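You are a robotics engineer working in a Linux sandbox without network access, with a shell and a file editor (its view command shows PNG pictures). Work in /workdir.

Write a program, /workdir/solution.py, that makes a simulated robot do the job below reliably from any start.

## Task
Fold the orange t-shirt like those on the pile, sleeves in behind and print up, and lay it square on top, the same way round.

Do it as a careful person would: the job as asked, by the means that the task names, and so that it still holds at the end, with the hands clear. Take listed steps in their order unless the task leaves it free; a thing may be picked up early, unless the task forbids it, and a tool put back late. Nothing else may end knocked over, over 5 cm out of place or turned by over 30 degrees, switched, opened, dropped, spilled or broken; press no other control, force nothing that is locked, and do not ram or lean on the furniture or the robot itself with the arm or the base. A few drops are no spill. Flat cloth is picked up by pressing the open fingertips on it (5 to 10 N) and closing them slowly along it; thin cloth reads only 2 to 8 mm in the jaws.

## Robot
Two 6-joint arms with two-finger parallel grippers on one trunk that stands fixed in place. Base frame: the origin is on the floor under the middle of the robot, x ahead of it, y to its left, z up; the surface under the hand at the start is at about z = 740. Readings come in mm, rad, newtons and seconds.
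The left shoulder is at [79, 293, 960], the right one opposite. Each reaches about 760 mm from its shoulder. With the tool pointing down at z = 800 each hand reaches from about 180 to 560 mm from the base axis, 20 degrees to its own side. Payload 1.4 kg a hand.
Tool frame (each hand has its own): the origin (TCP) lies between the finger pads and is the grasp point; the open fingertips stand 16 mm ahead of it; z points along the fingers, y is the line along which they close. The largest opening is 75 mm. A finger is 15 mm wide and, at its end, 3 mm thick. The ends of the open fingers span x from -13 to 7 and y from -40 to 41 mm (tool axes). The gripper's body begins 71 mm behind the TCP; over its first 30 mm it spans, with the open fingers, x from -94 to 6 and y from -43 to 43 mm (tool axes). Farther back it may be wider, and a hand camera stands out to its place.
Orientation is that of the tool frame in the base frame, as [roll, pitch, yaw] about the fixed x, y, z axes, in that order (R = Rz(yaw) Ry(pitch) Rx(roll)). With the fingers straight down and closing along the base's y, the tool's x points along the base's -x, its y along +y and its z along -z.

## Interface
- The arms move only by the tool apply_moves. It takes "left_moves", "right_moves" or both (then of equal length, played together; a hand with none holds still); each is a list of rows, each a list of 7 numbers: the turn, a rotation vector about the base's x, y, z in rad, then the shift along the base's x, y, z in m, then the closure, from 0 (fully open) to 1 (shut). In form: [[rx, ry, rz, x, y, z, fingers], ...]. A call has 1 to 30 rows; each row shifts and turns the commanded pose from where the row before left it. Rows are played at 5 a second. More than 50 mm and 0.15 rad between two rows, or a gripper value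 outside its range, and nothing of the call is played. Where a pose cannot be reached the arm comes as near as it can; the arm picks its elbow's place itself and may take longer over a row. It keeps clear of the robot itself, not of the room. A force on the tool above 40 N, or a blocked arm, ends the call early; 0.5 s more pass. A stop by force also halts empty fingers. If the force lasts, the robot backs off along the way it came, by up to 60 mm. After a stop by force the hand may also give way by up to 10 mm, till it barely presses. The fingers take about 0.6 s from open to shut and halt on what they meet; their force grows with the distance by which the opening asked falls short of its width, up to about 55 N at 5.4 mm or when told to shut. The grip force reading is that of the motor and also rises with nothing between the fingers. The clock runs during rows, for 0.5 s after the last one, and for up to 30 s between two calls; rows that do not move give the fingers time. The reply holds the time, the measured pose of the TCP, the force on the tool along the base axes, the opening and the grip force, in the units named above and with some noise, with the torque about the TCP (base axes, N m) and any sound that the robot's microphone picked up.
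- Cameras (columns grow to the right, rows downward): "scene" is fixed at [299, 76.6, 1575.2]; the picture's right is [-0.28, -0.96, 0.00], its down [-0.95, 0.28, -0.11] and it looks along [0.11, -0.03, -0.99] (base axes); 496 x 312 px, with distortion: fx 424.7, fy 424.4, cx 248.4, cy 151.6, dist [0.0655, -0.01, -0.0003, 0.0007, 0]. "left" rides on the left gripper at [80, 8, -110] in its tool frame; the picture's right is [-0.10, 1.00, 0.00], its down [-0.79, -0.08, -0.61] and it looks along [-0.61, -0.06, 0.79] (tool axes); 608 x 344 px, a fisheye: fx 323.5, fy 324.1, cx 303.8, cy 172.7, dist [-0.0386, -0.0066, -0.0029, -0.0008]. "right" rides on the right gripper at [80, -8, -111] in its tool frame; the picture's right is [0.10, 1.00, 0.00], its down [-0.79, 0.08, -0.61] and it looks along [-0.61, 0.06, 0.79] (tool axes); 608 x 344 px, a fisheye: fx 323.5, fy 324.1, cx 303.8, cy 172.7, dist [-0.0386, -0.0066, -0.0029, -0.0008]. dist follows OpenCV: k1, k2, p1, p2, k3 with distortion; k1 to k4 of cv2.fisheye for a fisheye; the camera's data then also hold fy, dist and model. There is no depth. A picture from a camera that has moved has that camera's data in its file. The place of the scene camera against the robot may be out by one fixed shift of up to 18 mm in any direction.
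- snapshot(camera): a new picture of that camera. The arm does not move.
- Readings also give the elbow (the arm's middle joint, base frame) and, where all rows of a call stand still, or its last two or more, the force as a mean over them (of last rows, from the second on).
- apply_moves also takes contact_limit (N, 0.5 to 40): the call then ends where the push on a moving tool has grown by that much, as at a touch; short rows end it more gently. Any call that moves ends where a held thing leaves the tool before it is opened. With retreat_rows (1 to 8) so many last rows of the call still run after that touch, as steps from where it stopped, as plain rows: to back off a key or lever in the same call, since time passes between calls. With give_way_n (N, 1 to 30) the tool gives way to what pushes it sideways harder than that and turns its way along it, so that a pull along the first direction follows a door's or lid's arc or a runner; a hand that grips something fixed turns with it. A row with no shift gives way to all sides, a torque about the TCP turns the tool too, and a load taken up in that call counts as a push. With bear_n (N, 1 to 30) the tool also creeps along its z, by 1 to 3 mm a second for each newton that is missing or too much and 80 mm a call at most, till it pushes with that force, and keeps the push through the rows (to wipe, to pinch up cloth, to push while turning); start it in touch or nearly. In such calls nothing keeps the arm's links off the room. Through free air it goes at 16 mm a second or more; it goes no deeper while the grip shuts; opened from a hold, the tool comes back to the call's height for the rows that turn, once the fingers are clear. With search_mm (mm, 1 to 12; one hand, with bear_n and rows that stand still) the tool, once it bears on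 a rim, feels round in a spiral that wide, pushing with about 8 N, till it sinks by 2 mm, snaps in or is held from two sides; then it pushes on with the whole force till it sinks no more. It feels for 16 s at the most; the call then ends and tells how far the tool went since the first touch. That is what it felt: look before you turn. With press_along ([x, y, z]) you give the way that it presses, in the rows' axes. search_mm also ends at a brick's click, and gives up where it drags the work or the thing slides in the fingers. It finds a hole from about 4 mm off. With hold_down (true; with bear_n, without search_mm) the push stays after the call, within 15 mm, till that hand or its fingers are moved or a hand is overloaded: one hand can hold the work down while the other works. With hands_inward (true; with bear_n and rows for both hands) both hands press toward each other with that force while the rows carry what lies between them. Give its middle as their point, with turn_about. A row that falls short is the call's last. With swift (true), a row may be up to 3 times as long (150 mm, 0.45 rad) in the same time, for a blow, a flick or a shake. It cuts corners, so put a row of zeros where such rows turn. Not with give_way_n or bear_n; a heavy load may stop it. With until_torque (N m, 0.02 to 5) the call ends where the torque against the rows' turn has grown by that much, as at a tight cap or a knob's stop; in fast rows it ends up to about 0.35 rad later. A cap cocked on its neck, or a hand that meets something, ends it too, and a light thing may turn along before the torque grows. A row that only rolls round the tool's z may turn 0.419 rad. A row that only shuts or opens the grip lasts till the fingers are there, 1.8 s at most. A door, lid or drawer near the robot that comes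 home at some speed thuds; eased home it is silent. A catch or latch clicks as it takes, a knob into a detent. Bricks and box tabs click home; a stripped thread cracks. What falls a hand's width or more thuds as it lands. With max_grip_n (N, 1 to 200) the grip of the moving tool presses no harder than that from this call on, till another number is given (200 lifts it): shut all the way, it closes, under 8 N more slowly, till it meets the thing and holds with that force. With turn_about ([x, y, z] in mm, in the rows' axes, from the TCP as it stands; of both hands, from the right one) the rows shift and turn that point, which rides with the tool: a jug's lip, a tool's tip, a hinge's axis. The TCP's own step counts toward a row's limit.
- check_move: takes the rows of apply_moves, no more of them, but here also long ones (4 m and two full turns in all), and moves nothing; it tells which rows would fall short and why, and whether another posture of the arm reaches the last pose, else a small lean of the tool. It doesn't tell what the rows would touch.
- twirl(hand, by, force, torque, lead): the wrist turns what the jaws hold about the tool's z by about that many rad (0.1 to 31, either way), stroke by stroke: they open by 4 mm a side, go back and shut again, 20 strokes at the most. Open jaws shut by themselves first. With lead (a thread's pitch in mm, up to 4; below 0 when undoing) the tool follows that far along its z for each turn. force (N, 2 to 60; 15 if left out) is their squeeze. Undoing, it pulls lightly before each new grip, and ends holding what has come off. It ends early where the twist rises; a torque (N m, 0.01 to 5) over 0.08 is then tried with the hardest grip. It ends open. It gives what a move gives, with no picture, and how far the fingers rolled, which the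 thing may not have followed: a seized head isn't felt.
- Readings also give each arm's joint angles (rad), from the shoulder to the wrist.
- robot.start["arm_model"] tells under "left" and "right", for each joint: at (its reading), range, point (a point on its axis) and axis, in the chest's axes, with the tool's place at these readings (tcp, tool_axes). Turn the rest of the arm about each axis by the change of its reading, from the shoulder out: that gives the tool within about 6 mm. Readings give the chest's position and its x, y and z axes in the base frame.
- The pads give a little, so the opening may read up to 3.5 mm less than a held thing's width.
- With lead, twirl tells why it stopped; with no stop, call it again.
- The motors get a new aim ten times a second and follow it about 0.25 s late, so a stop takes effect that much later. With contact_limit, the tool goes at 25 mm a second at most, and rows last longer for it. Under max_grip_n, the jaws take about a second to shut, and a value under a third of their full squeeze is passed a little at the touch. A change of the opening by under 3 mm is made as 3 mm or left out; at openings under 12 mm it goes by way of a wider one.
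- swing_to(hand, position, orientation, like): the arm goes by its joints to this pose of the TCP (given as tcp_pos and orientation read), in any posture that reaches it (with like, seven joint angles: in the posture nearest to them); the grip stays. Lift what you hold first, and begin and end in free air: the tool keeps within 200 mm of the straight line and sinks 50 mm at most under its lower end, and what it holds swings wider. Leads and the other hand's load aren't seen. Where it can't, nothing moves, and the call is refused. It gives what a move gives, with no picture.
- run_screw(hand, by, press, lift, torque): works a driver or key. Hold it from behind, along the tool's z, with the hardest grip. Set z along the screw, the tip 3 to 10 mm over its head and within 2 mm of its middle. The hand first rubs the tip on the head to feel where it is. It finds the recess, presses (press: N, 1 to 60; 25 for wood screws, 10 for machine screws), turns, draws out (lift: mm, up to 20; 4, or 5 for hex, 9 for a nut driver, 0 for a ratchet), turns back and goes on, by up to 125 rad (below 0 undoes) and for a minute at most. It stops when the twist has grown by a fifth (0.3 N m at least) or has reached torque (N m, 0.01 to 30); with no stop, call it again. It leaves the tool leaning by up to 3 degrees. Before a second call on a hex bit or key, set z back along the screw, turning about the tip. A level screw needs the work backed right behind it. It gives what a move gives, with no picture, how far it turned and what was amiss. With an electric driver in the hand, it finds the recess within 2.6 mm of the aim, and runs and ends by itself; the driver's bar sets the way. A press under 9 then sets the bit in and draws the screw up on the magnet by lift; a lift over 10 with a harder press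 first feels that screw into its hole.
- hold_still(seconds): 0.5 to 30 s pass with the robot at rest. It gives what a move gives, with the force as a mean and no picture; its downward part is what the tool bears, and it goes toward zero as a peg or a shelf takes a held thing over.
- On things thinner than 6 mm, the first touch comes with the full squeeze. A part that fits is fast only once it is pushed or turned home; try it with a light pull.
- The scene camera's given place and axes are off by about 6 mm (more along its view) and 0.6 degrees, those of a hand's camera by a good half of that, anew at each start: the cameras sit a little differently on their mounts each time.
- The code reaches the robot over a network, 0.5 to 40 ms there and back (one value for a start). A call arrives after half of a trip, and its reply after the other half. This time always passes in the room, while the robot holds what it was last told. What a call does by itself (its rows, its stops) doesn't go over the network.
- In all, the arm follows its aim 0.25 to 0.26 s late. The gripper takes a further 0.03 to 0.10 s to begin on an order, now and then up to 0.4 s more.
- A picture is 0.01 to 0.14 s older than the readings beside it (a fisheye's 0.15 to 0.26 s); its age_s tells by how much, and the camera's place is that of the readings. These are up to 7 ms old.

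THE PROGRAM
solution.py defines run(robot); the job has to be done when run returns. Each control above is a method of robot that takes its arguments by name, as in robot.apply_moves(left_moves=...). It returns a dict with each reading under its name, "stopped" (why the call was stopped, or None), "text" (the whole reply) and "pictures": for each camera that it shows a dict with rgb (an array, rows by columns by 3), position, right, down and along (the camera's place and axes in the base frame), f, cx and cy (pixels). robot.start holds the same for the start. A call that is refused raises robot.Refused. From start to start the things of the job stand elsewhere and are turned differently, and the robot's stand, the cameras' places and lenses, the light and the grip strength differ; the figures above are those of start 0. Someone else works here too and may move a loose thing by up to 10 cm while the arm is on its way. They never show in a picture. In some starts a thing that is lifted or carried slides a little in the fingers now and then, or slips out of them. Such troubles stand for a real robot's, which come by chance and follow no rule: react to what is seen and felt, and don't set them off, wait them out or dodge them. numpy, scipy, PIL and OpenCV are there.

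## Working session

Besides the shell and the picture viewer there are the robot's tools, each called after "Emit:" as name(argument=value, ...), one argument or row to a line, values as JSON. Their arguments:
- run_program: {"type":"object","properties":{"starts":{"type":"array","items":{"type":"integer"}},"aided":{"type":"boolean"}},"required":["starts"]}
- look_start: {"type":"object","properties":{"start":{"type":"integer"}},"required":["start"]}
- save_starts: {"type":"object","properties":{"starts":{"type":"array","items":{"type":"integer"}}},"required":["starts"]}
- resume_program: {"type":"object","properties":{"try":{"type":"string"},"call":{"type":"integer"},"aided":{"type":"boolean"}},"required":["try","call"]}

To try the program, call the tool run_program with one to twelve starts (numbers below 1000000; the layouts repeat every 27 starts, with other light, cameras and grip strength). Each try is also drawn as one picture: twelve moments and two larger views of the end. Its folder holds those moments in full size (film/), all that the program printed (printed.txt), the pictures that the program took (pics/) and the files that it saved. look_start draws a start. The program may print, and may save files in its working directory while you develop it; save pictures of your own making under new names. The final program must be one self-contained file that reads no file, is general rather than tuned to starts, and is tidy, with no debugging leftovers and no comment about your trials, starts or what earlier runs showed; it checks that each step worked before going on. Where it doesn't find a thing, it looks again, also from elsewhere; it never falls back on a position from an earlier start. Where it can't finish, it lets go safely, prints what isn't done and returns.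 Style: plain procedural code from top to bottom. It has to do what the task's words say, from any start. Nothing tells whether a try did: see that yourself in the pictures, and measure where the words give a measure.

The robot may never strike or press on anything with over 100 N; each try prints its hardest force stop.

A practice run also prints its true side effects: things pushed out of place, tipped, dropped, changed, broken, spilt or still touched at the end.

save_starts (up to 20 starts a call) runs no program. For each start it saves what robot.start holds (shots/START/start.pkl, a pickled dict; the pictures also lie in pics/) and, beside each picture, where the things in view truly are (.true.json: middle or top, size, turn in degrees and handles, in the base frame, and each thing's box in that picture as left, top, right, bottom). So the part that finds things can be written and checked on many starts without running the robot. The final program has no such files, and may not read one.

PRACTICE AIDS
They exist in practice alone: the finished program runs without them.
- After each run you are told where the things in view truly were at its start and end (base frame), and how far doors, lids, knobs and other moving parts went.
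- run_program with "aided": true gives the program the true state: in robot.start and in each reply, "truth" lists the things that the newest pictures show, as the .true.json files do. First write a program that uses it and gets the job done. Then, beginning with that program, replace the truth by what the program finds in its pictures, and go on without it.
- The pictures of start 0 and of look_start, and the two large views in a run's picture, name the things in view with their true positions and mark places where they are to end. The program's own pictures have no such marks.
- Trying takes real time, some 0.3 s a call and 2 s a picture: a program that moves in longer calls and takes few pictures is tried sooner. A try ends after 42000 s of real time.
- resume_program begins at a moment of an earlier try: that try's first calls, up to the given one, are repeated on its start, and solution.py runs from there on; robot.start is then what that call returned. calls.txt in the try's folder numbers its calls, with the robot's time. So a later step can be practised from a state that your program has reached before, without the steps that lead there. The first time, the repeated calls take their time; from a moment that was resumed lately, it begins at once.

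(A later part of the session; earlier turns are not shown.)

```bash
cd /workdir/dev; cat grasp.py; cat devtail.py rhead.py devhead.py e17.py mk.sh mkr.sh
```

```text
# ---------------------------------------------------------------- handling cloth

def holds(hand):
    return state['opening'][hand] < 1 and state['reading'][hand + '_opening'] > .8


def scoop(grasps, levels, inset, scene, opening=45.):
    """Take cloth by an edge or a corner, given as hand: (point, the edges' outward bearings, tool axes).

    The inner finger pins the cloth while the outer one slides in from the bare table and stands the edge up.
    Gives the points on the edge as they were last seen, and where the fingertips closed."""
    points = {hand: point for hand, (point, _, _) in grasps.items()}
    hands, outward, dip, tools = list(grasps), {}, {}, {}
    for hand, (point, edges, axes) in grasps.items():
        outward[hand] = heading(bearing(axes[:, 1])) * np.sign(axes[:, 1] @ heading(np.mean(edges)))
        dip[hand] = UP * max(0, opening / 2 * abs(axes[2, 1]) - 3)
        along_edge = np.cross(UP, outward[hand])
        along_edge *= np.sign(along_edge @ (point - arm_base(hand)))
        for tip in (point - outward[hand] * inset, point + outward[hand] * (opening / 2 - inset) + UP * 20):
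            axes = reaching(hand, tip, axes, bearing(along_edge))[1]
        tools[hand] = axes

    def above(height):
        return {hand: (points[hand] + outward[hand] * (opening / 2 - inset) + UP * height + dip[hand], tools[hand], opening)
                for hand in hands}

    thickness = (levels[1] - levels[0]) / 2
    go({hand: (*reaching(hand, tip, axes), opening) for hand, (tip, axes, _) in above(85 + thickness).items()}, step=44)
    for repeat in range(3):
        go(above(50 + thickness))
        go(above(34 + thickness))
        if not repeat:
            check_unmoved(scene)
        for hand in hands:
            view = look(hand)
            for edge in grasps[hand][1]:
                log('   offset', hand, edge_offset([view], points[hand], edge, levels))  #DEV
                points[hand] = points[hand] + heading(edge) * (edge_offset([view], points[hand], edge, levels) or 0)
        go(above(12))
        press = dict(bear_n=6, press_along=[0, 0, -1], rows=5)
        go({hand: (None, None, None) for hand in hands}, **press)
        if levels is PACKET: shot(*hands)  #DEV
        go({hand: (pose(hand)[0] - outward[hand] * (opening / 2 - 1) - dip[hand], None, 0) for hand in hands}, **press)
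        if levels is PACKET: shot(*hands)  #DEV
        for hand in hands: look(hand); log('   held', hand, round((points[hand] - pose(hand)[0]) @ outward[hand]), state['reading'][hand + '_opening'])  #DEV
        hands = [hand for hand in hands if not holds(hand)]
        if not hands:
            tips = {hand: pose(hand)[0] for hand in grasps}
            go({hand: (tip + UP * 26, None, 0) for hand, tip in tips.items()})
            return points, tips
        go({hand: (pose(hand)[0] + UP * 40, None, 20) for hand in hands})
        inset += 4
    raise Trouble('the cloth could not be picked up')


def arc(start, end, top, count=12):
    """Points from start to end that climb to the height top and come down gently, so that cloth lies out flat."""
    shares = np.linspace(0, 1, count + 1)[1:]
    span = np.linalg.norm((end - start)[:2])
    points = start + shares[:, None] * (end - start)
    points[:, 2] = np.minimum(top, np.minimum(start[2] + span * shares, end[2] + .6 * span * (1 - shares)))
    return points


def carry(ways, toward=None, opening=0, rows=1):
    """Take each hand through its list of (tip, axes), leaned as its reach demands; shut fingers must keep their hold."""
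    move({hand: [(*reaching(hand, tip, axes, toward), opening) for tip, axes in way] for hand, way in ways.items()},
         step=44, rows=rows)
    if not opening and not all(map(holds, ways)):
        raise Trouble('the cloth slipped out of the fingers')


def lay_down(ways, onward, sweep, toward=None):
    """Carry cloth to the end of its way and open the fingers as they slide on, which strokes the held edge flat."""
    for part in (slice(-2), slice(-2, None)):
        carry({hand: way[part] for hand, way in ways.items()}, toward)
    for hand in ways: look(hand)  #DEV
    for steps in ([14 * onward, sweep * onward], [(sweep - 5) * onward + 75 * UP]):
        carry({hand: [(way[-1][0] + step, way[-1][1]) for step in steps] for hand, way in ways.items()}, toward, 28, 2)


def slide(hand, start, end, yaws=(None, None)):
    """Press the open fingertips on something flat at one point and slide it to another, turning it from yaw to yaw."""
    def bearing_down(point, yaw):
        return reaching(hand, point, tool(bearing(point - arm_base(hand)) if yaw is None else yaw))

    for height in 70, 6:
        go({hand: (*bearing_down(start + UP * height, yaws[0]), 75)}, step=44)
    press = dict(bear_n=4, press_along=[0, 0, -1])
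    go({hand: (None, None, None)}, rows=6, **press)
    shift, lag = (end - start) * [1, 1, 0], np.zeros(3)
    start = pose(hand)[0]
    for shares in np.array_split(np.linspace(0, 1, 10)[1:], [4, 8]):
        level = start * [1, 1, 0] + UP * pose(hand)[0][2]
        way = [(*bearing_down(level + k * shift, yaws[0] and yaws[0] + k * (yaws[1] - yaws[0])), None) for k in shares]
        move({hand: way}, step=15, **press)
        lag += (way[-1][0] - pose(hand)[0]) * [1, 1, 0]
    go({hand: (pose(hand)[0] - lag + UP * 12, None, None)}, rows=2)
    go({hand: (pose(hand)[0] + UP * 90, None, None)})


def shove(hand, frames, side):
    """Push the pile by one of its sides through a list of frames, with both open fingertips low on its bottom shirt.

    Goes as far as the wrist can follow, and gives the frame reached."""
    travel = np.linalg.norm(np.diff(frames[:, :2], axis=0), axis=1).sum()
    bend = np.radians(frames[-1, 2] - frames[0, 2]) / max(travel, 150)
    along = LENGTH / 2 - 5 - side * np.clip(9000 * bend, -25, 25)
    ways = []
    for face, tilt in (180, 6), (0, 40):
        way = []
        for frame in frames:
            toward = frame[2] - 90 * side
            tip, axes = place(frame, along, side * (WIDTH / 2 + 7), TABLE + 10), tool(toward + face, tilt, toward)
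            if not np.allclose(within_roll(hand, tip, axes), axes):
                break
            way.append((*reaching(hand, tip, axes), 75))
        ways.append(way)
    way = max(ways, key=len)
    if len(way) < 2:
        raise Trouble('the side of the pile is out of reach')
    first, last = (side * heading(frame[2] + 90) for frame in (frames[0], frames[len(way) - 1]))
    for height in 120, 30, 0:
        go({hand: (*reaching(hand, way[0][0] + 32 * first + UP * height, way[0][1]), 75)}, step=44)
    for part in np.array_split(np.arange(len(way)), 1 + len(way) // 4):
        move({hand: [way[k] for k in part]}, step=15)
    go({hand: way[-1]})
    shot('left', hand)  #DEV
    for height in 0, 120:
        go({hand: (*reaching(hand, way[-1][0] + 28 * last + UP * height, way[-1][1]), 75)})
    return frames[len(way) - 1]


def variants(robot):
    global HEM_FOLD, INSET, LEAN, OPEN
    st=layout(robot); HEM_FOLD,INSET={0:(384,28),4:(384,28),9:(384,28),1:(384,36),7:(384,36),13:(384,36),3:(398,28),6:(398,28),11:(398,28),8:(398,36),10:(398,36),12:(398,36)}[st]
    state.update(n=0, t0=time.time(), shots=[]); log('LAYOUT',st,HEM_FOLD,INSET)
def watch(pile):
    p=np.array([420,330,930.]); b=bearing(place(pile,130,0)-p)
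    go({'left':(p,tool(b+15,33,b),75)},step=44)
def final(pile,name='final'):
    v=look_at('right',place(pile,105,0,800),pile[2]); T=truth(); P=truth('folded orange t-shirt'); log(T)
    c=place(pile,115,0)[:2]; t=top_view(v,c-200,(400,400),1,800); t=cv2.warpAffine(t,cv2.getRotationMatrix2D((200,200),-pile[2],1),(400,400))
    cv2.rectangle(t,(200-95,200-115),(200+94,200+114),(0,255,0),1); cv2.imwrite(name+'.png',t[30:370,40:360][::-1,::-1,::-1])
    seen=pile
    if P:
        tp=np.r_[place(np.r_[P['centre'][:2],P['yaw']+90],-114.5,0)[:2],P['yaw']+90]; log('PILE now in seen frame',within(pile,tp[:2]).round(),round(tp[2]-pile[2],1),P['centre'][2]); pile=tp
    if T: log('RESULT corners',within(pile,np.array(T['corners'])).round().astype(int).tolist(),'own',within(pile,np.array(T['own_corners'])).round().astype(int).tolist(),'neck',within(pile,np.array(T['neck'])).round(),'top',T['top_z'])
    look_at('right',place(seen,105,0,800),seen[2]-80,330)


def resume(robot, pkl):
    d = pickle.load(open(pkl, 'rb'))
    state.update(robot=robot, reading=robot.start, error=d['error'], opening={h: 75 for h in SIDE}, tints={c: [] for c in SPREAD}, n=d['n'], t0=time.time(), shirt=d['frame'], pile=d['pile'], shots=[])
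    return d
def observe(target, p, hand='left', tilt=33):
    p = np.array(p, float); b = bearing(target - p)
    go({hand: (p, tool(b, tilt, b), 75)}, step=44)
def shot(*cams):
    for c in cams:
        v = look(c); state.setdefault('shots', []).append(cv2.resize(v['rgb'][:, 80:524], (310, 240), interpolation=cv2.INTER_AREA) if c == 'left' else cv2.resize(v['rgb'][:, 80:524], (310, 240), interpolation=cv2.INTER_AREA) if c == 'right' else cv2.resize(v['rgb'][10:250, 130:440], (310, 240)))
    S = state['shots'] + [np.zeros((240, 310, 3), np.uint8)] * (-len(state['shots']) % 6)
    cv2.imwrite('seq.png', np.vstack([np.hstack(S[k:k + 6]) for k in range(0, len(S), 6)])[..., ::-1])
import time, pickle, os, sys
import numpy as np
np.set_printoptions(precision=1, suppress=True, linewidth=200)
CENTRES={0:(529,-1),1:(456,-15),2:(508,68),3:(475,-42),4:(440,63),5:(528,-52),6:(473,43),7:(524,19),8:(449,44),9:(486,3),10:(513,11),11:(453,130),12:(496,42),13:(438,-129)}
def log(*a):
    with open('log.txt','a') as f: print(*a,file=f)
def trace(at,part):
    r=state['reading']; state['n']+=1
    nm=[sys._getframe(k).f_code.co_name for k in (2,3,4)]; nm=[x for x in nm if x not in ('go','carry')][0]
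    out=f" c{state['n']} {nm} t={r['clock']:.0f}/{time.time()-state['t0']:.0f}"
    for h in part:
        p,R=pose(h); q,Q,w=at[h]
        out+=f" |{h[0]} {np.round(p).astype(int)} e={np.round(p-q).astype(int)} re={np.degrees(Rotation.from_matrix(R@Q.T).magnitude()):.0f} tilt={np.degrees(np.arccos(min(1,-R[2,2]))):.0f} op={r[h+'_opening']}"
    log(out)
    for l in r['text'].split('\n'):
        if 'joints allow' not in l and 'so far' not in l and (':' not in l[:45] or 'reach' in l or 'stop' in l or 'sound' in l): log('   !!',l.replace('out of reach, approached as far as the arm can','OOR')[:200])
def truth(name='orange t-shirt'):
    t=[x for x in (state.get('truth') or []) if x['name']==name]
    return max(t,key=lambda x:x['centre'][2]) if t else None
def layout(robot):
    T=[x for x in robot.start['truth'] if x['name']=='orange t-shirt'][0]
    return min(CENTRES,key=lambda k:np.hypot(*(np.array(CENTRES[k])-T['centre'][:2])))
def plan_picture(name,views,corner=(130,-380),shape=(640,760),cell=1.,z=743):
    ims=[top_view(v,corner,shape,cell,z)[::-1,::-1] for v in views]
    cv2.imwrite(name+'.png',np.hstack(ims)[...,::-1])
def keep(name,**kw):
    pickle.dump(dict(error=state['error'],opening=state['opening'],n=state['n'],**kw),open(name+'.pkl','wb'))
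    log('KEEP',name,'call',state['n'])


def run(robot):
    d = resume(robot, '/workdir/runs/026_start163/turned.pkl')
    state['home'] = d['home']
    turn_round()
    lay_on_pile()
cd /workdir/dev; cat devhead.py "$@" > ../solution.py; python3 -m py_compile ../solution.py
cd /workdir/dev; sed '/^def run(robot)/,$d' main.py > main_norun.py; sh mk.sh core.py grasp.py main_norun.py devtail.py rhead.py "$@"
```

```bash
cd /workdir/dev; cat main.py
```

```text
# ---------------------------------------------------------------- finding the shirt and the pile

INSET, LEAN, OPEN = 42, 38, 62


def survey():
    """Find the open shirt and, from its outline in several views, the errors of the arms and cameras."""
    state['error'] = {name: np.zeros(len(spread)) for name, spread in SPREAD.items()}
    views = [look(hand) for hand in SIDE]
    park()
    views.append(look('scene'))
    shirt = match_outline(views, SHIRT, np.array([260., 0, 0]), FLAT, reach=400, spin=180)
    shirt = fit_outline(views[-1:], SHIRT, shirt, FLAT, ['scene'], (30, 15, 8))[0]
    log('coarse', shirt)  #DEV
    for along, across, z, yaw in (60, 210, 900, 15), (230, 180, 890, -80), (300, 280, 815, 0), (50, 190, 815, 75):
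        goals = {}
        for hand, side in SIDE.items():
            tip = place(shirt, along, side * across, z)
            tip[0] = max(tip[0], 290)
            goals[hand] = (*reaching(hand, tip, tool(free_yaw(hand, tip, shirt[2] + side * yaw, 100))), 75)
        go(goals, step=44)
        rest()
        views += [look(hand) for hand in SIDE]
    state['shirt'], share = fit_outline(views, SHIRT, shirt, FLAT, list(SPREAD), (60, 30, 15, 8))
    log('survey', state['shirt'], share, state['error'])  #DEV
    park()
    if share < .8:
        raise Trouble('the views of the shirt do not agree')


def find_pile():
    """Find the pile's top shirt; its frame has the origin in the middle of the fold edge."""
    stations = [place(state['pile'], 100, 0, PILE_TOP)] if 'pile' in state else []
    stations += [np.array([x, y * side, PILE_TOP]) for x, y in ((400, 430), (300, 380), (300, 560), (540, 450))
                 for side in (-1, 1)]
    extra = 20 * state.get('laid', 0)
    for station in stations:
        hand = HAND[np.sign(station[1])]
        pile, fits = find_print(look_at(hand, station, 0), station + UP * extra, 240), []
        while pile is not None and len(fits) < 3:
            middle = place(pile, 100, 0, PILE_TOP + extra)
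            view = look_at(hand, middle, pile[2])
            pile = find_print(view, middle)
            if pile is not None:
                pile, share = fit_outline([view], FOLDED, pile, PILE + [0, extra])
                log('pile', pile, share)  #DEV
                fits.append((share, pile))
                if share > .9 or extra:
                    break
        park([hand])
        share, pile = max(fits, key=lambda fit: fit[0], default=(0, None))
        if share > .5 - extra / 60:
            state['pile'] = pile
            return
    raise Trouble('the pile was not found')


# ---------------------------------------------------------------- folding

def sticking_out(view, shirt, side):
    """The (along, across) of the edge points on one side of the shirt that lie well beyond its fold line."""
    points = seen_edges([view], shirt, STRIP)[0] * [1, side]
    limit = np.interp(points[:, 0], [-20, 0, 220, 247, 341, 453, 473], [0, 185, 185, 225, 280, 100, 0])
    return points[(points[:, 1] > SIDE_FOLD + 35) & (points[:, 1] < limit)]


def fold_side(side):
    """Turn one side of the shirt, with its sleeve, in over the back."""
    hand, done = HAND[side], state['folded']
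    scene = look('scene')
    outline = np.clip(SHIRT, [0, -WIDTH / 2 if -1 in done else -np.inf], [np.inf, WIDTH / 2 if 1 in done else np.inf])
    shirt = match_outline([scene], outline, state['shirt'], FLAT)
    shirt = state['shirt'] = fit_outline([scene], SHIRT, shirt, FLAT)[0]
    log('refit', shirt)  #DEV
    along, across = state.get(('flap', side), (324, 248))
    inward = shirt[2] - 90 * side
    grasp = place(shirt, along, side * across), [inward + 180], tool(shirt[2], 5, inward)
    start = scoop({hand: grasp}, FLAT, 20, scene)[1][hand]
    along, across = within(shirt, start)
    end = place(shirt, along, 2 * side * SIDE_FOLD - across, start[2] + 24 + 5 * len(done))
    way = [(tip, tool(shirt[2])) for tip in arc(start + UP * 24, end, start[2] + 65)]
    try:
        lay_down({hand: way}, heading(inward), 45, shirt[2])
    except Trouble as trouble:
        print('While folding a side:', trouble)
        let_go()
    park([hand])
    scene = look('scene')
    plan_picture('step%d' % (len(done) + 1), [scene]); log(truth())  #DEV
    points = sticking_out(scene, shirt, side)
    if len(points) > 10:
        along = np.clip(points[points[:, 1].argmax(), 0], 30, 324)
        state['flap', side] = along, points[np.argsort(abs(points[:, 0] - along))[:6], 1].max()
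        raise Trouble('a side of the shirt still sticks out')
    done.append(side)


def find_corner(views, guess, forward, side, levels):
    """A near corner of cloth that stretches away along the bearing forward, and its two edges' outward bearings."""
    corner, edges = guess, [forward + 180 * side, forward + 90 * side]
    for edge, other in edges, edges[::-1]:
        corner = corner + heading(edge) * (edge_offset(views, corner - 28 * heading(other), edge, levels) or 0)
    return corner, edges


def turning(path, first, last):
    """The points of a path, each with tool axes that turn evenly from first to last."""
    spin = Rotation.from_matrix(last @ first.T).as_rotvec()
    return [(tip, cv2.Rodrigues(spin * (k + 1) / len(path))[0] @ first) for k, tip in enumerate(path)]


def fold_half():
    """Take the hem by both corners, draw the shirt within reach and lay the hem up to the collar."""
    views = look_over(state['shirt'], 220)
    plan_picture('strip', views)  #DEV
    strip, length, width = measure(views, state['shirt'], 440, WIDTH, STRIP)
    state['shirt'] = strip
    keep('sides', frame=strip)  #DEV
    if length < 380:
        raise Trouble('the shirt does not lie flat')
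    grasps = {}
    for hand, side in SIDE.items():
        corner, edges = find_corner(views, place(strip, 0, side * width / 2), strip[2], side, STRIP)
        yaw = free_yaw(hand, corner, strip[2] + 45 * side)
        grasps[hand] = corner, edges, lean(tool(yaw, 6, yaw - 90 * side), 24, yaw + 180)
    corners, tips = scoop(grasps, STRIP, 28, views[-1])

    forward = heading(strip[2])
    hem = within(strip, list(corners.values()))[:, 0].mean()
    (left_along, left_across), (right_along, right_across) = within(strip, [tips['left'], tips['right']])
    pull = max(0, (min(tip[0] for tip in tips.values()) - 235) / forward[0])
    reach = 2 * hem + HEM_FOLD - (left_along + right_along) / 2 - pull
    log('hem', hem, left_along, left_across, right_along, right_across, 'pull', pull)  #DEV
    starts, ways = {}, {}
    for hand, side in SIDE.items():
        start, axes = starts[hand] = tips[hand] - pull * forward + UP * 14, pose(hand)[1]
        end = place(strip, reach, side * (left_across - right_across) / 2, tips[hand][2] + 34)
        last = tool(free_yaw(hand, end, strip[2] + 80 * side), 22, strip[2] - 90 * side)
        ways[hand] = turning(arc(start, end, tips[hand][2] + 130, 14), axes, last)
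    carry({hand: [start] for hand, start in starts.items()})
    state['shirt'] = np.r_[place(strip, hem - pull, 0)[:2], strip[2]]
    try:
        lay_down(ways, forward, 38)
    except Trouble:
        back = {hand: [(tip, axes) for tip in arc(pose(hand)[0], start, start[2] + 90)]
                for hand, (start, axes) in starts.items() if holds(hand)}
        if back:
            lay_down(back, -forward, 20)
        raise
    park()
    state['shirt'] = np.r_[place(state['shirt'], 215, 0)[:2], strip[2]]


# ---------------------------------------------------------------- laying the shirt on the pile

def find_packet():
    """Measure the folded shirt. Gives its length, its width and the views of it."""
    views = look_over(state['shirt'], LENGTH / 2)
    plan_picture('packet' if abs(wrapped(state['shirt'][2])) < 90 else 'turned', views, corner=place(state['shirt'], 115, 0)[:2] - 200, shape=(400, 400), z=752); log(truth())  #DEV
    packet, length, width = measure(views, state['shirt'], LENGTH, WIDTH, PACKET)
    keep('half' if abs(wrapped(packet[2])) < 90 else 'turned', frame=packet, pile=state['pile'], home=state.get('home'), length=length, width=width)  #DEV
    if abs(length - LENGTH) > 2 * TOLERANCE or abs(width - WIDTH) > 2 * TOLERANCE:
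        raise Trouble('the folded shirt is not the right size')
    state['shirt'] = packet
    return length, width, views


def turn_round():
    """Slide the packet away from the pile's side of the table and turn it till its fold edge is the far one."""
    side = -int(np.sign(state['pile'][1]))
    hand, spot, goal = HAND[side], np.array([480., 165. * side, PACKET[1]]), 180 + 16 * side
    for _ in range(5):
        length = find_packet()[0]
        packet = state['shirt']
        middle = place(packet, length / 2, 0, PACKET[1])
        shift, spin = spot - middle, wrapped(goal - packet[2])
        if np.linalg.norm(shift) > 45:
            lead = 45 * shift / np.linalg.norm(shift)
            slide(hand, middle + lead, spot + lead)
            state['shirt'] = packet + shift
        elif abs(spin) > 14:
            arm, stroke = bearing(spot - arm_base(hand)), spin * 1.08
            slide(hand, middle, spot, (arm - stroke / 2, arm + stroke / 2))
            state['shirt'] = np.r_[(spot - length / 2 * heading(goal))[:2], goal]
        else:
            return
    raise Trouble('the folded shirt could not be turned round')


def push_pile(goal, tolerance):
    """Push the pile sideways along a gentle curve till its middle and yaw are those of the goal."""
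    hand = HAND[np.sign(state['home'][1])]
    for _ in range(4):
        pile = state['pile']
        (along, across), yaw = within(goal, place(pile, LENGTH / 2, 0)), wrapped(pile[2] - goal[2])
        log('PILE error', round(along), round(across), round(yaw, 1))  #DEV
        if abs(across) < tolerance:
            return
        slope = -np.tan(np.radians(np.clip(yaw, -50, 50))) * across
        beyond = along - slope / 2 - np.clip(along - slope / 2, -across ** 2 / 2000, across ** 2 / 2000)
        curve = BPoly(np.array([along, along - slope / 3, beyond, beyond])[:, None], [0, 1])
        frames = []
        for share in np.linspace(0, 1, 3 + int(abs(across) / 25)):
            yaw = goal[2] + np.degrees(np.arctan(curve(share, 1) / across))
            middle = place(goal, curve(share), (1 - share) * across)
            frames.append(np.r_[(middle - LENGTH / 2 * heading(yaw))[:2], yaw])
        state['pile'] = shove(hand, np.array(frames), np.sign(across))
        find_pile()
    raise Trouble('the pile does not slide as it should')


def fetch_pile():
    """Push the pile in along an arc till it lies beside the packet, where both hands reach over it."""
    if 'home' not in state:
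        find_pile()
        state['home'] = np.r_[place(state['pile'], LENGTH / 2, 0)[:2], state['pile'][2]]
    home, side, goals = state['home'], np.sign(state['home'][1]), []
    for yaw in -side * np.arange(-31, 36, 2):
        y = side * (LENGTH / 2 * abs(heading(yaw)[1]) + WIDTH / 2 * heading(yaw)[0] + 5)
        x = home[0] - (y - home[1]) * np.tan(np.radians(yaw + home[2]) / 2)
        sharpness = np.radians(abs(yaw - home[2])) / max(abs(y - home[1]), 50)
        goals.append((max(2 * (405 - x), x - 405) + 2e4 * sharpness + .5 * side * yaw, x, y, yaw))
    log('fetch', home, np.array(min(goals)))  #DEV
    push_pile(np.array(min(goals)[1:]), 25)


def lay_on_pile():
    """Lift the packet by both corners of its open end till it hangs, and lay it out on the pile with the print up."""
    length, width, views = find_packet()
    packet, pile = state['shirt'], state['pile']
    away = wrapped(packet[2] + 180)
    grasps = {}
    for hand, side in SIDE.items():
        corner, edges = find_corner(views, place(packet, length - 12, -side * width / 2), away, side, PACKET)
        yaw = free_yaw(hand, corner, away - 125 * side, 108)
        grasps[hand] = corner, edges, lean(tool(yaw, 12, yaw), LEAN, yaw + 90 * side)
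    tips = scoop(grasps, PACKET, INSET, views[-1], OPEN)[1]

    ways = {}
    for hand, side in SIDE.items():
        along, across = within(packet, tips[hand])
        log('pinch', hand, round(along), round(across))  #DEV
        across = side * max(abs(across) + 4, 64)
        hanging = PILE_TOP + along + 30
        stations = [tips[hand] + UP * 26, place(packet, .7 * along, -across, hanging),
                    place(pile, -28, across, hanging), place(pile, along, across, PILE_TOP + 36)]
        tools = [pose(hand)[1]] + [tool(yaw - 90 * side, 26, yaw - 90 * side) for yaw in (away, pile[2], pile[2])]
        ways[hand] = [step for k in range(3)
                      for step in turning(np.linspace(*stations[k:k + 2], 13)[1:], *tools[k:k + 2])]
    carry({hand: way[:4] for hand, way in ways.items()}); shot('left', 'right')  #DEV
    for part in slice(4, 12), slice(12, 24):
        carry({hand: way[part] for hand, way in ways.items()})
        shot('scene', 'right')  #DEV
    for part in slice(24, 28), slice(28, 32): carry({hand: w[part] for hand, w in ways.items()}); shot('right')  #DEV
    lay_down({hand: way[32:] for hand, way in ways.items()}, heading(pile[2]), 45)
    park()
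    final(pile, 'laid')  #DEV


def return_pile():
    """Push the pile back to where it stood."""
    state['laid'] = True
    push_pile(state['home'], 25)
    final(state['pile'])  #DEV


def check_pile():
    """Make sure that the shirt on top shows its print in the middle and keeps to the pile's edges."""
    pile = state['pile']
    middle = place(pile, 100, 0, PILE_TOP + 20)
    view = look_at(HAND[np.sign(pile[1])], middle, pile[2])
    park()
    top = find_print(view, middle)
    log('CHECK print', None if top is None else (within(pile, place(top, FLOWER, 0)) - [FLOWER, 0], wrapped(top[2] - pile[2])))  #DEV
    if top is None or abs(wrapped(top[2] - pile[2])) > 30:
        raise Trouble('its print does not show the right way round')
    if abs(within(pile, place(top, FLOWER, 0)) - [FLOWER, 0]).max() > TOLERANCE:
        raise Trouble('it does not lie square on the pile')


def run(robot):
    state.update(robot=robot, reading=robot.start, folded=[], tints={camera: [] for camera in SPREAD},
                 opening={hand: robot.start[hand + '_opening'] for hand in SIDE})
    variants(robot)  #DEV
    steps = [('finding the shirt', survey), ('finding the pile', find_pile),
             ('folding in the right side', lambda: fold_side(-1)), ('folding in the left side', lambda: fold_side(1)),
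             ('folding the shirt in half', fold_half), ('turning the shirt round', turn_round),
             ('drawing the pile near', fetch_pile), ('laying the shirt on the pile', lay_on_pile),
             ('putting the pile back', return_pile), ('leaving the shirt square on the pile', check_pile)]
    for number, (name, step) in enumerate(steps):
        for _ in range(3):
            try:
                log('STEP', name)  #DEV
                step()
                break
            except (Trouble, robot.Refused) as trouble:
                print(f'Trouble in {name}: {trouble}')
                log('TROUBLE', trouble)  #DEV
                let_go()
        else:
            print('Not done:', ', '.join(name for name, _ in steps[number:]))
            return
    print('The shirt lies folded on the pile.')
```

```bash
cd /workdir/runs; cat 027_start163/log.txt | cut -c1-700; cat ../dev/hem.py
```

```text
 c161 look_at t=190/3 |l [384  18 964] e=[2 4 5] re=1 tilt=4 op=74.9
 c164 park t=194/10 |l [278 436 927] e=[-2 -4 -3] re=1 tilt=1 op=74.9
{'name': 'orange t-shirt', 'centre': [432.0, 130.0, 751.0], 'corners': [[328.0, 224.0, 749.0], [326.0, 37.0, 744.0], [530.0, 36.0, 744.0], [520.0, 221.0, 765.0]], 'top_z': 782.0, 'own_corners': [[334.0, 195.0, 759.0], [341.0, 57.0, 763.0], [395.0, 173.0, 750.0], [410.0, 102.0, 755.0]], 'lies_open': 0.29, 'neck': [316.0, 127.0, 742.0]}
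MEASURE [533.6 128.  180.9] 216 198
KEEP turned call 165
 c166 slide t=197/15 |l [467 156 835] e=[4 3 2] re=2 tilt=2 op=74.9
 c167 slide t=198/18 |l [465 155 775] e=[3 2 6] re=0 tilt=0 op=74.9
 c168 slide t=199/39 |l [465 155 757] e=[  0   0 -17] re=0 tilt=0 op=74.9
 c169 slide t=201/62 |l [480 166 751] e=[-9 -6 -7] re=2 tilt=1 op=74.9
 c170 slide t=202/90 |l [513 187 750] e=[-1 -2 -1] re=0 tilt=0 op=74.9
 c171 slide t=203/105 |l [520 192 750] e=[ 1 -1  0] re=0 tilt=0 op=74.9
 c172 slide t=204/122 |l [519 189 751] e=[  8   6 -11] re=1 tilt=1 op=74.9
 c173 slide t=205/139 |l [514 192 825] e=[ -4   2 -16] re=2 tilt=1 op=74.9
 c174 look_at t=208/144 |l [454  48 961] e=[2 0 1] re=1 tilt=2 op=74.9
 c177 park t=212/149 |l [278 438 937] e=[-2 -2  7] re=1 tilt=0 op=74.9
{'name': 'orange t-shirt', 'centre': [487.0, 161.0, 751.0], 'corners': [[375.0, 244.0, 749.0], [391.0, 56.0, 745.0], [594.0, 77.0, 744.0], [563.0, 261.0, 761.0]], 'top_z': 777.0, 'own_corners': [[383.0, 216.0, 759.0], [404.0, 78.0, 764.0], [445.0, 200.0, 750.0], [468.0, 130.0, 755.0]], 'lies_open': 0.3, 'neck': [371.0, 146.0, 742.0]}
MEASURE [588.8 169.1 187. ] 215 199
KEEP turned call 178
 c179 look_at t=215/154 |l [442  47 963] e=[2 5 3] re=1 tilt=6 op=74.9
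 c182 park t=219/159 |l [282 436 930] e=[ 2 -4  0] re=1 tilt=1 op=74.9
{'name': 'orange t-shirt', 'centre': [487.0, 161.0, 751.0], 'corners': [[375.0, 244.0, 749.0], [391.0, 56.0, 745.0], [594.0, 77.0, 744.0], [563.0, 261.0, 761.0]], 'top_z': 777.0, 'own_corners': [[383.0, 216.0, 759.0], [404.0, 78.0, 764.0], [445.0, 200.0, 750.0], [468.0, 130.0, 755.0]], 'lies_open': 0.3, 'neck': [371.0, 146.0, 742.0]}
MEASURE [588. 168. 187.] 215 198
KEEP turned call 183
 c184 scoop t=224/167 |l [370 238 847] e=[-3  4 -2] re=1 tilt=39 op=62.9 |r [397  45 848] e=[ 2 -7 -1] re=1 tilt=39 op=62.9
 c185 scoop t=225/168 |l [375 232 817] e=[ 2 -1  3] re=0 tilt=40 op=62.9 |r [400  58 821] e=[6 7 7] re=1 tilt=41 op=62.9
 c186 scoop t=226/169 |l [370 232 795] e=[-3 -1 -3] re=1 tilt=39 op=62.9 |r [394  51 796] e=[ 0  0 -2] re=0 tilt=39 op=62.9
   offset left -7.652552196184509
   offset left 5.014870797869257
   offset right -14.170146418885135
   offset right -13.411482186686989
 c190 scoop t=226/176 |l [375 238 765] e=[-5 -1 -3] re=1 tilt=39 op=62.9 |r [403  63 769] e=[-3 -3  1] re=0 tilt=39 op=62.9
 c191 scoop t=228/183 |l [375 238 766] e=[0 0 0] re=0 tilt=40 op=62.9 |r [403  63 768] e=[ 0  0 -1] re=0 tilt=39 op=62.9
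 c194 scoop t=229/200 |l [387 233 758] e=[-14   9   8] re=1 tilt=39 op=12.0 |r [413  73 758] e=[-13 -11   6] re=0 tilt=39 op=11.2
   !! stopped in row 4 (right hand): the force on the tool passed its limit at 42 N (the readings are from after the stop); the commanded pose is now the measured one
   held left 20 12.0
   held right 20 11.2
 c199 scoop t=230/223 |l [384 234 781] e=[-3  1 -2] re=0 tilt=39 op=4.7 |r [410  70 777] e=[-2 -3 -7] re=1 tilt=39 op=6.8
pinch left 191 -89
pinch right 185 73
 c200 lay_on_pile t=232/248 |l [406 236 855] e=[ 0 -1 -1] re=1 tilt=33 op=4.7 |r [427  75 851] e=[-4  1 -4] re=1 tilt=32 op=6.8
 c203 lay_on_pile t=234/292 |l [ 446  243 1008] e=[ 2 -1  5] re=2 tilt=25 op=4.7 |r [470  76 997] e=[ 2  1 -1] re=1 tilt=38 op=6.5
 c206 lay_on_pile t=237/337 |l [ 229  -83 1004] e=[0 4 0] re=1 tilt=27 op=4.7 |r [ 289 -246 1009] e=[ 4  2 11] re=2 tilt=27 op=6.5
 c209 lay_on_pile t=238/357 |l [298 -66 946] e=[ 0 -3  5] re=1 tilt=26 op=4.7 |r [ 347 -228  936] e=[-5 -3 -2] re=1 tilt=27 op=6.5
 c211 lay_on_pile t=240/383 |l [364 -38 878] e=[-3  1 -2] re=1 tilt=25 op=4.7 |r [ 419 -200  882] e=[0 1 4] re=0 tilt=26 op=6.5
 c213 lay_down t=241/403 |l [402 -28 847] e=[ 0 -1 -2] re=0 tilt=26 op=4.7 |r [ 452 -191  849] e=[ 0 -1  1] re=0 tilt=26 op=6.5
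 c214 lay_down t=242/423 |l [435 -17 820] e=[-1 -1  2] re=1 tilt=26 op=4.7 |r [ 488 -178  818] e=[2 0 0] re=0 tilt=26 op=6.5
 c217 lay_down t=243/450 |l [483  -2 818] e=[ 4 -1  0] re=1 tilt=26 op=27.8 |r [ 531 -164  818] e=[2 0 0] re=1 tilt=25 op=27.6
 c218 lay_down t=244/454 |l [474   1 878] e=[  0   4 -15] re=1 tilt=25 op=27.8 |r [ 522 -167  879] e=[ -2  -1 -14] re=2 tilt=26 op=27.6
 c219 park t=249/460 |l [281 437 941] e=[ 1 -3 11] re=1 tilt=1 op=72.8 |r [ 285 -438  939] e=[5 2 9] re=2 tilt=1 op=74.6
 c220 look_at t=251/463 |r [ 257 -176 1013] e=[-4  0  1] re=1 tilt=3 op=74.6
{'name': 'orange t-shirt', 'centre': [385.0, -125.0, 794.0], 'corners': [[274.0, -67.0, 799.0], [331.0, -249.0, 786.0], [526.0, -174.0, 796.0], [460.0, 7.0, 791.0]], 'top_z': 823.0, 'own_corners': [[452.0, -32.0, 790.0], [512.0, -164.0, 791.0], [366.0, -107.0, 787.0], [367.0, -142.0, 791.0]], 'lies_open': 0.31, 'neck': [484.0, -92.0, 788.0]}
PILE now in seen frame [-2.  7.] -1.1 771.0
RESULT corners [[21, 91], [19, -99], [228, -88], [221, 104]] own [[201, 70], [218, -74], [96, 25], [86, -9]] neck [213.   3.] top 823.0
 c223 look_at t=255/471 |r [340 -64 957] e=[-4 -7 -1] re=1 tilt=1 op=74.6
import sys,re,ast,glob,numpy as np
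np.set_printoptions(precision=0,suppress=True,linewidth=200)
run=sys.argv[1]
for st in sys.argv[2:]:
    L=open(glob.glob(f'/workdir/runs/{run}_start{st}*')[0]+'/log.txt').read().split('\n'); print('==',st,[l for l in L if l.startswith('LAYOUT')])
    for k,l in enumerate(L):
        if l.startswith('MEASURE') and L[k-1].startswith('{'):
            T=ast.literal_eval(L[k-1]); m=[float(x) for x in re.findall(r'-?\d+\.?\d*',l)]
            a=np.radians(m[2]); R=np.array([[np.cos(a),-np.sin(a)],[np.sin(a),np.cos(a)]]); w=lambda p:((np.array(p)[...,:2]-m[:2])@R).round().astype(int).tolist()
            print('  ',np.array(m),'hem',w(T['own_corners'][:2]),'slv',w(T['own_corners'][2:]),'neck',w(T['neck']),'out',w(T['corners']))
```

View /workdir/runs/027_start163/seq.png

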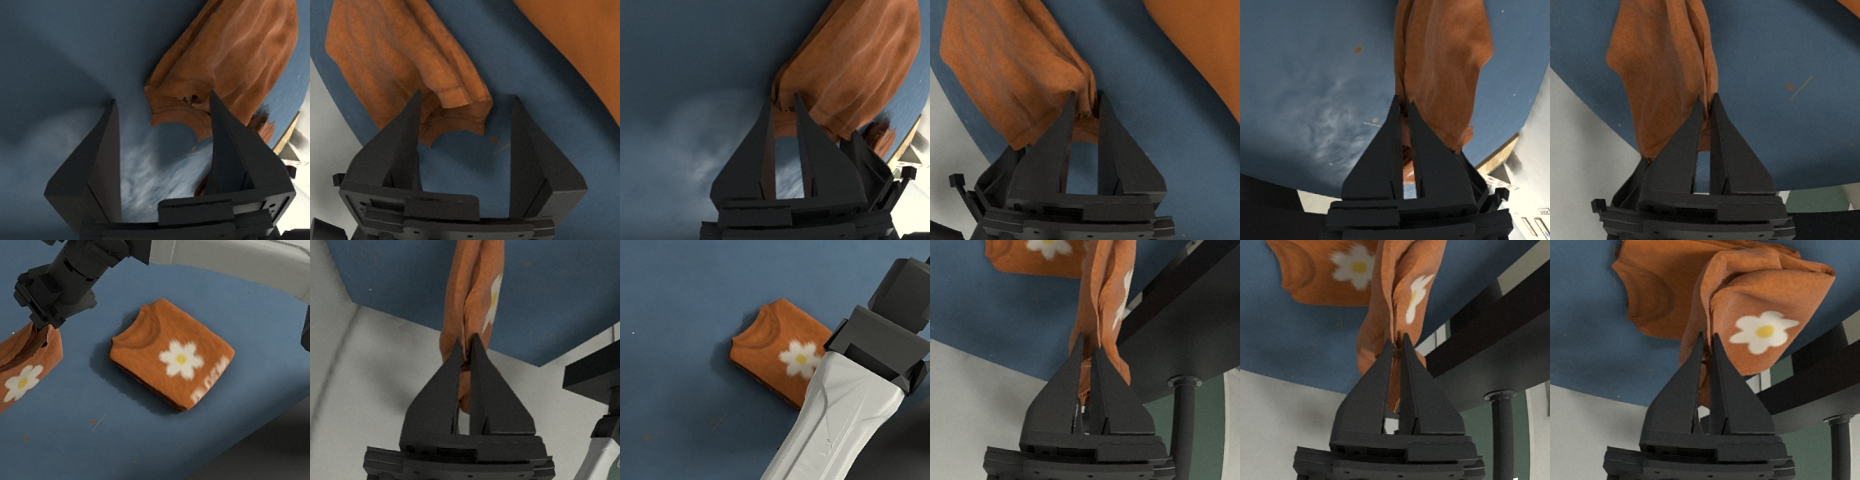

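```bash
cd /workdir/runs/027_start163; ls . pics | head -60; python3 -c "
import cv2,numpy as np,glob
a=cv2.imread('laid.png'); a=cv2.resize(a,None,fx=2,fy=2,interpolation=cv2.INTER_CUBIC)
f=sorted(glob.glob('pics/*.png'))
b=cv2.imread(f[-1]); b=cv2.resize(b,(1202,680),interpolation=cv2.INTER_CUBIC)
cv2.imwrite('/workdir/tmp/m.png',np.hstack([a,b]))
"
```

```text
.:
calls.txt
film
film.png
laid.png
log.txt
pics
printed.txt
seq.png
solution.py
turned.pkl
turned.png

pics:
187_scene.json
187_scene.png
190_left.json
190_left.png
192_scene.json
192_scene.png
204_left.json
204_left.png
206_scene.json
206_scene.png
209_left.json
209_left.png
211_scene.json
211_scene.png
215_scene.json
215_scene.png
216_left.json
216_left.png
217_right.json
217_right.png
220_left.json
220_left.png
221_right.json
221_right.png
223_left.json
223_left.png
224_right.json
224_right.png
225_left.json
225_left.png
226_right.json
226_right.png
229_left.json
229_left.png
230_right.json
230_right.png
232_scene.json
232_scene.png
233_right.json
233_right.png
235_scene.json
235_scene.png
236_right.json
236_right.png
238_right.json
238_right.png
```

View /workdir/tmp/m.png

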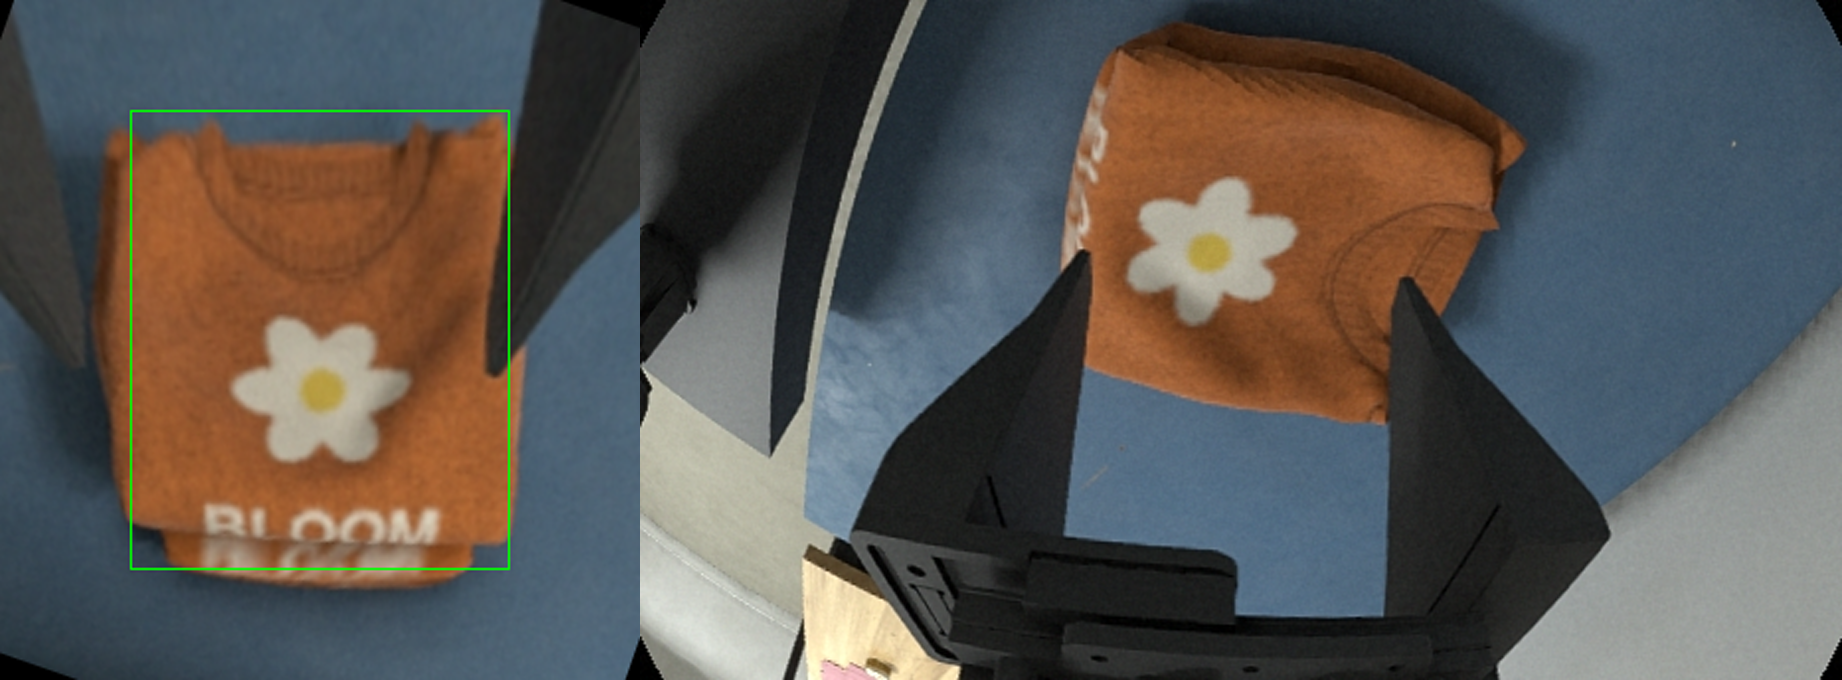

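```bash
cd /workdir/dev; ls ../runs | grep 026 | tr '\n' ' '; python3 hem.py 026 162 163 165 166 168 169 170 171 172 173 174 175 | cut -c1-220
```

```text
026_start162 026_start163 026_start165 026_start166 026_start168 026_start169 026_start170 026_start171 026_start172 026_start173 026_start174 026_start175 == 162 ['LAYOUT 0 384 28']
   [446.  -6.   6. 204. 196.] hem [[185, -68], [187, 61]] slv [[126, -38], [121, 29]] neck [213, -2] out [[4, 97], [-2, -92], [205, -94], [205, 96]]
   [331. 119.  18. 212. 190.] hem [[183, -71], [181, 56]] slv [[122, -44], [118, 23]] neck [211, -10] out [[2, 91], [-5, -97], [202, -101], [201, 89]]
   [537. 124. 175. 219. 184.] hem [[194, -56], [188, 58]] slv [[133, -35], [125, 26]] neck [220, -5] out [[213, 86], [9, 94], [3, -93], [209, -96]]
   [536. 123. 175. 218. 185.] hem [[194, -57], [187, 57]] slv [[132, -36], [125, 25]] neck [219, -6] out [[212, 85], [9, 93], [2, -93], [208, -97]]
   [554. 122. 176. 216. 192.] hem [[196, -58], [191, 57]] slv [[130, -40], [126, 25]] neck [215, -8] out [[192, 101], [8, 94], [0, -92], [200, -105]]
   [551. 124. 177. 214. 192.] hem [[199, -60], [194, 54]] slv [[129, -41], [124, 25]] neck [213, -11] out [[198, 100], [9, 96], [0, -91], [196, -106]]
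== 163 ['LAYOUT 1 384 36']
   [446. -29.   1. 197. 211.] hem [[183, -57], [187, 88]] slv [[124, -34], [113, 39]] neck [205, 12] out [[-6, 109], [5, -85], [197, -80], [200, 104]]
   [322. 131.  12. 211. 204.] hem [[184, -66], [185, 76]] slv [[123, -42], [113, 30]] neck [206, 2] out [[-5, 100], [6, -92], [197, -90], [200, 95]]
   [534. 128. 181. 217. 198.] hem [[199, -70], [194, 68]] slv [[139, -47], [125, 24]] neck [218, -2] out [[205, -99], [210, 88], [6, 92], [13, -93]]
   [534. 128. 181. 216. 197.] hem [[199, -70], [194, 68]] slv [[138, -47], [124, 24]] neck [218, -2] out [[204, -99], [209, 88], [5, 92], [12, -93]]
== 165 ['LAYOUT 3 398 28']
   [463. -42.  -8. 206. 186.] hem [[194, -61], [169, 62]] slv [[134, -51], [125, 22]] neck [217, -2] out [[8, -96], [208, -93], [210, 88], [2, 82]]
   [323. 136.   5. 214. 183.] hem [[194, -58], [167, 72]] slv [[133, -48], [125, 24]] neck [217, -1] out [[1, 82], [7, -95], [211, -92], [210, 90]]
   [526. 126. 179. 220. 177.] hem [[193, -59], [167, 64]] slv [[136, -47], [125, 22]] neck [217, -7] out [[211, 83], [3, 84], [3, -94], [205, -96]]
   [526. 126. 179. 220. 178.] hem [[193, -59], [166, 65]] slv [[136, -47], [124, 22]] neck [217, -6] out [[210, 84], [2, 83], [3, -95], [205, -96]]
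   [542. 137. 182. 217. 181.] hem [[192, -62], [162, 69]] slv [[135, -49], [123, 22]] neck [214, -5] out [[205, -93], [224, 51], [1, 84], [1, -93]]
   [547. 136. 182. 216. 181.] hem [[188, -64], [166, 68]] slv [[133, -51], [124, 20]] neck [214, -11] out [[194, -93], [195, 83], [2, 84], [0, -93]]
== 166 ['LAYOUT 4 384 28']
   [424.  53.  -1. 202. 194.] hem [[185, -65], [183, 71]] slv [[126, -40], [123, 23]] neck [212, 17] out [[3, 103], [1, -82], [206, -75], [208, 99]]
   [313. 142.   4. 208. 190.] hem [[185, -72], [183, 63]] slv [[125, -49], [123, 14]] neck [212, 8] out [[5, 95], [0, -89], [207, -84], [208, 91]]
   [542. 114. 179. 221. 182.] hem [[189, -78], [181, 43]] slv [[129, -60], [122, 2]] neck [213, -3] out [[207, 76], [3, 84], [1, -102], [206, -94]]
   [536. 114. 179. 214. 182.] hem [[183, -78], [175, 43]] slv [[124, -60], [116, 2]] neck [207, -3] out [[201, 76], [-3, 83], [-4, -103], [201, -94]]
   [543. 112. 177. 216. 185.] hem [[186, -80], [181, 45]] slv [[127, -61], [122, 3]] neck [211, -4] out [[207, 78], [2, 84], [1, -102], [193, -98]]
   [542. 112. 177. 216. 184.] hem [[187, -82], [180, 46]] slv [[127, -61], [121, 3]] neck [211, -4] out [[207, 78], [1, 84], [0, -102], [193, -101]]
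== 168 ['LAYOUT 6 398 28']
   [460.  22.  12. 203. 198.] hem [[190, -62], [195, 76]] slv [[134, -30], [122, 24]] neck [214, 8] out [[4, 105], [9, -84], [202, -88], [204, 107]]
   [332. 118.  21. 208. 194.] hem [[187, -71], [189, 70]] slv [[130, -37], [119, 16]] neck [213, 0] out [[3, 95], [7, -92], [201, -97], [202, 98]]
   [528. 127. 176. 216. 188.] hem [[191, -73], [188, 58]] slv [[131, -40], [118, 8]] neck [213, -8] out [[202, 85], [1, 87], [6, -100], [204, -99]]
   [526. 127. 177. 215. 188.] hem [[189, -74], [186, 57]] slv [[130, -41], [116, 8]] neck [211, -9] out [[201, 85], [0, 87], [4, -100], [203, -99]]
   [543. 130. 180. 214. 191.] hem [[188, -78], [188, 65]] slv [[130, -44], [118, 7]] neck [210, -14] out [[196, -102], [199, 82], [1, 87], [4, -101]]
== 169 ['LAYOUT 7 384 36']
   [445.  20.  -6. 212. 190.] hem [[186, -61], [172, 72]] slv [[133, -40], [131, 27]] neck [216, 1] out [[3, -91], [204, -97], [211, 93], [-4, 97]]
   [324. 142.   3. 217. 187.] hem [[183, -62], [165, 70]] slv [[130, -43], [128, 22]] neck [213, -4] out [[-4, 93], [-1, -96], [202, -102], [208, 88]]
   [541. 133. 180. 222. 181.] hem [[196, -65], [178, 62]] slv [[146, -45], [136, 18]] neck [225, -8] out [[212, -105], [217, 83], [6, 87], [9, -101]]
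   [541. 133. 180. 224. 182.] hem [[196, -65], [178, 62]] slv [[146, -45], [136, 18]] neck [225, -8] out [[212, -105], [217, 83], [6, 87], [9, -101]]
== 170 ['LAYOUT 8 398 36']
   [444.  35.  -6. 191. 199.] hem [[214, -55], [189, 71]] slv [[131, -40], [124, 16]] neck [203, 5] out [[5, -87], [214, -82], [199, 97], [5, 91]]
   [327. 146.   2. 197. 196.] hem [[214, -62], [189, 66]] slv [[130, -45], [123, 12]] neck [203, -1] out [[7, 86], [4, -92], [213, -88], [199, 91]]
   [539. 111. 171. 206. 189.] hem [[208, -61], [190, 69]] slv [[125, -42], [115, 15]] neck [197, 0] out [[193, 91], [2, 88], [-4, -89], [209, -84]]
   [538. 110. 171. 203. 189.] hem [[207, -61], [189, 70]] slv [[124, -42], [114, 15]] neck [197, 0] out [[192, 91], [1, 88], [-5, -89], [208, -83]]
== 171 ['LAYOUT 9 384 28']
   [466.  -9.  17. 188. 203.] hem [[210, -69], [211, 77]] slv [[139, -38], [120, 14]] neck [218, 3] out [[16, 100], [20, -101], [202, -105], [216, 95]]
   [338. 111.  25. 200. 202.] hem [[207, -76], [206, 70]] slv [[135, -45], [116, 7]] neck [214, -4] out [[13, 93], [16, -107], [197, -113], [211, 89]]
   [526. 135. 180. 209. 195.] hem [[187, -69], [185, 69]] slv [[117, -37], [94, 12]] neck [194, -2] out [[195, -88], [184, 95], [-7, 98], [-6, -101]]
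   [525. 135. 180. 206. 195.] hem [[186, -69], [184, 69]] slv [[116, -37], [93, 12]] neck [193, -2] out [[194, -88], [182, 95], [-9, 98], [-7, -101]]
== 172 ['LAYOUT 10 398 36']
   [478. -11.  18. 199. 197.] hem [[196, -70], [200, 61]] slv [[126, -36], [130, 27]] neck [207, -6] out [[5, 102], [3, -94], [194, -104], [208, 87]]
   [339. 104.  27. 202. 195.] hem [[190, -74], [193, 59]] slv [[120, -39], [125, 23]] neck [202, -12] out [[1, 97], [-3, -99], [189, -109], [200, 86]]
   [531. 121. 178. 210. 190.] hem [[195, -73], [193, 51]] slv [[126, -40], [124, 21]] neck [205, -12] out [[195, 86], [1, 94], [-1, -101], [192, -108]]
   [530. 121. 178. 209. 190.] hem [[194, -73], [192, 51]] slv [[125, -40], [123, 21]] neck [205, -13] out [[194, 86], [0, 94], [-2, -101], [191, -108]]
== 173 ['LAYOUT 11 398 28']
   [442. 116.  -6. 198. 195.] hem [[207, -70], [192, 69]] slv [[119, -40], [128, 34]] neck [213, 10] out [[18, -80], [218, -85], [207, 99], [7, 104]]
   [327. 155.  -6. 203. 193.] hem [[209, -62], [190, 66]] slv [[118, -43], [130, 30]] neck [216, 5] out [[18, -83], [203, -96], [210, 95], [7, 100]]
   [529. 152. 186. 212. 188.] hem [[192, -67], [171, 55]] slv [[98, -50], [110, 21]] neck [197, -1] out [[187, -102], [187, 87], [-13, 90], [2, -94]]
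   [529. 152. 186. 211. 188.] hem [[192, -67], [171, 55]] slv [[98, -50], [110, 21]] neck [197, -1] out [[187, -102], [187, 87], [-13, 90], [2, -94]]
   [542. 154. 185. 211. 189.] hem [[191, -61], [170, 57]] slv [[101, -49], [112, 23]] neck [198, -1] out [[195, -85], [181, 84], [-14, 90], [2, -95]]
   [542. 155. 186. 209. 190.] hem [[192, -60], [170, 56]] slv [[100, -49], [112, 23]] neck [198, -2] out [[199, -86], [181, 83], [-13, 91], [0, -95]]
== 174 ['LAYOUT 12 398 36']
   [459.  42.  -8. 203. 203.] hem [[195, -67], [185, 68]] slv [[126, -28], [133, 49]] neck [214, 5] out [[4, -86], [200, -95], [205, 106], [3, 104]]
   [320. 155.  -2. 210. 200.] hem [[194, -74], [183, 61]] slv [[123, -34], [131, 40]] neck [212, -2] out [[2, -94], [200, -103], [203, 99], [2, 94]]
   [534. 141. 182. 214. 197.] hem [[188, -75], [179, 53]] slv [[118, -40], [127, 35]] neck [207, -7] out [[196, -107], [198, 92], [-4, 90], [0, -98]]
   [532. 139. 182. 213. 196.] hem [[187, -77], [178, 51]] slv [[117, -42], [125, 33]] neck [206, -9] out [[195, -109], [196, 90], [-5, 89], [-1, -100]]
== 175 ['LAYOUT 13 384 36']
   [ 432. -119.   11.  197.  210.] hem [[205, -78], [194, 71]] slv [[122, -64], [108, 7]] neck [205, -14] out [[5, 88], [8, -107], [214, -97], [206, 88]]
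   [335.  90.  24. 199. 206.] hem [[192, -86], [195, 81]] slv [[111, -65], [106, 7]] neck [200, -29] out [[12, 98], [-8, -93], [199, -108], [204, 101]]
   [524. 133. 177. 210. 198.] hem [[197, -75], [197, 80]] slv [[117, -58], [108, 9]] neck [203, -26] out [[205, 98], [13, 101], [-6, -92], [202, -99]]
   [523. 132. 177. 211. 198.] hem [[196, -76], [196, 79]] slv [[116, -59], [107, 9]] neck [202, -26] out [[204, 98], [12, 100], [-7, -93], [202, -100]]
```

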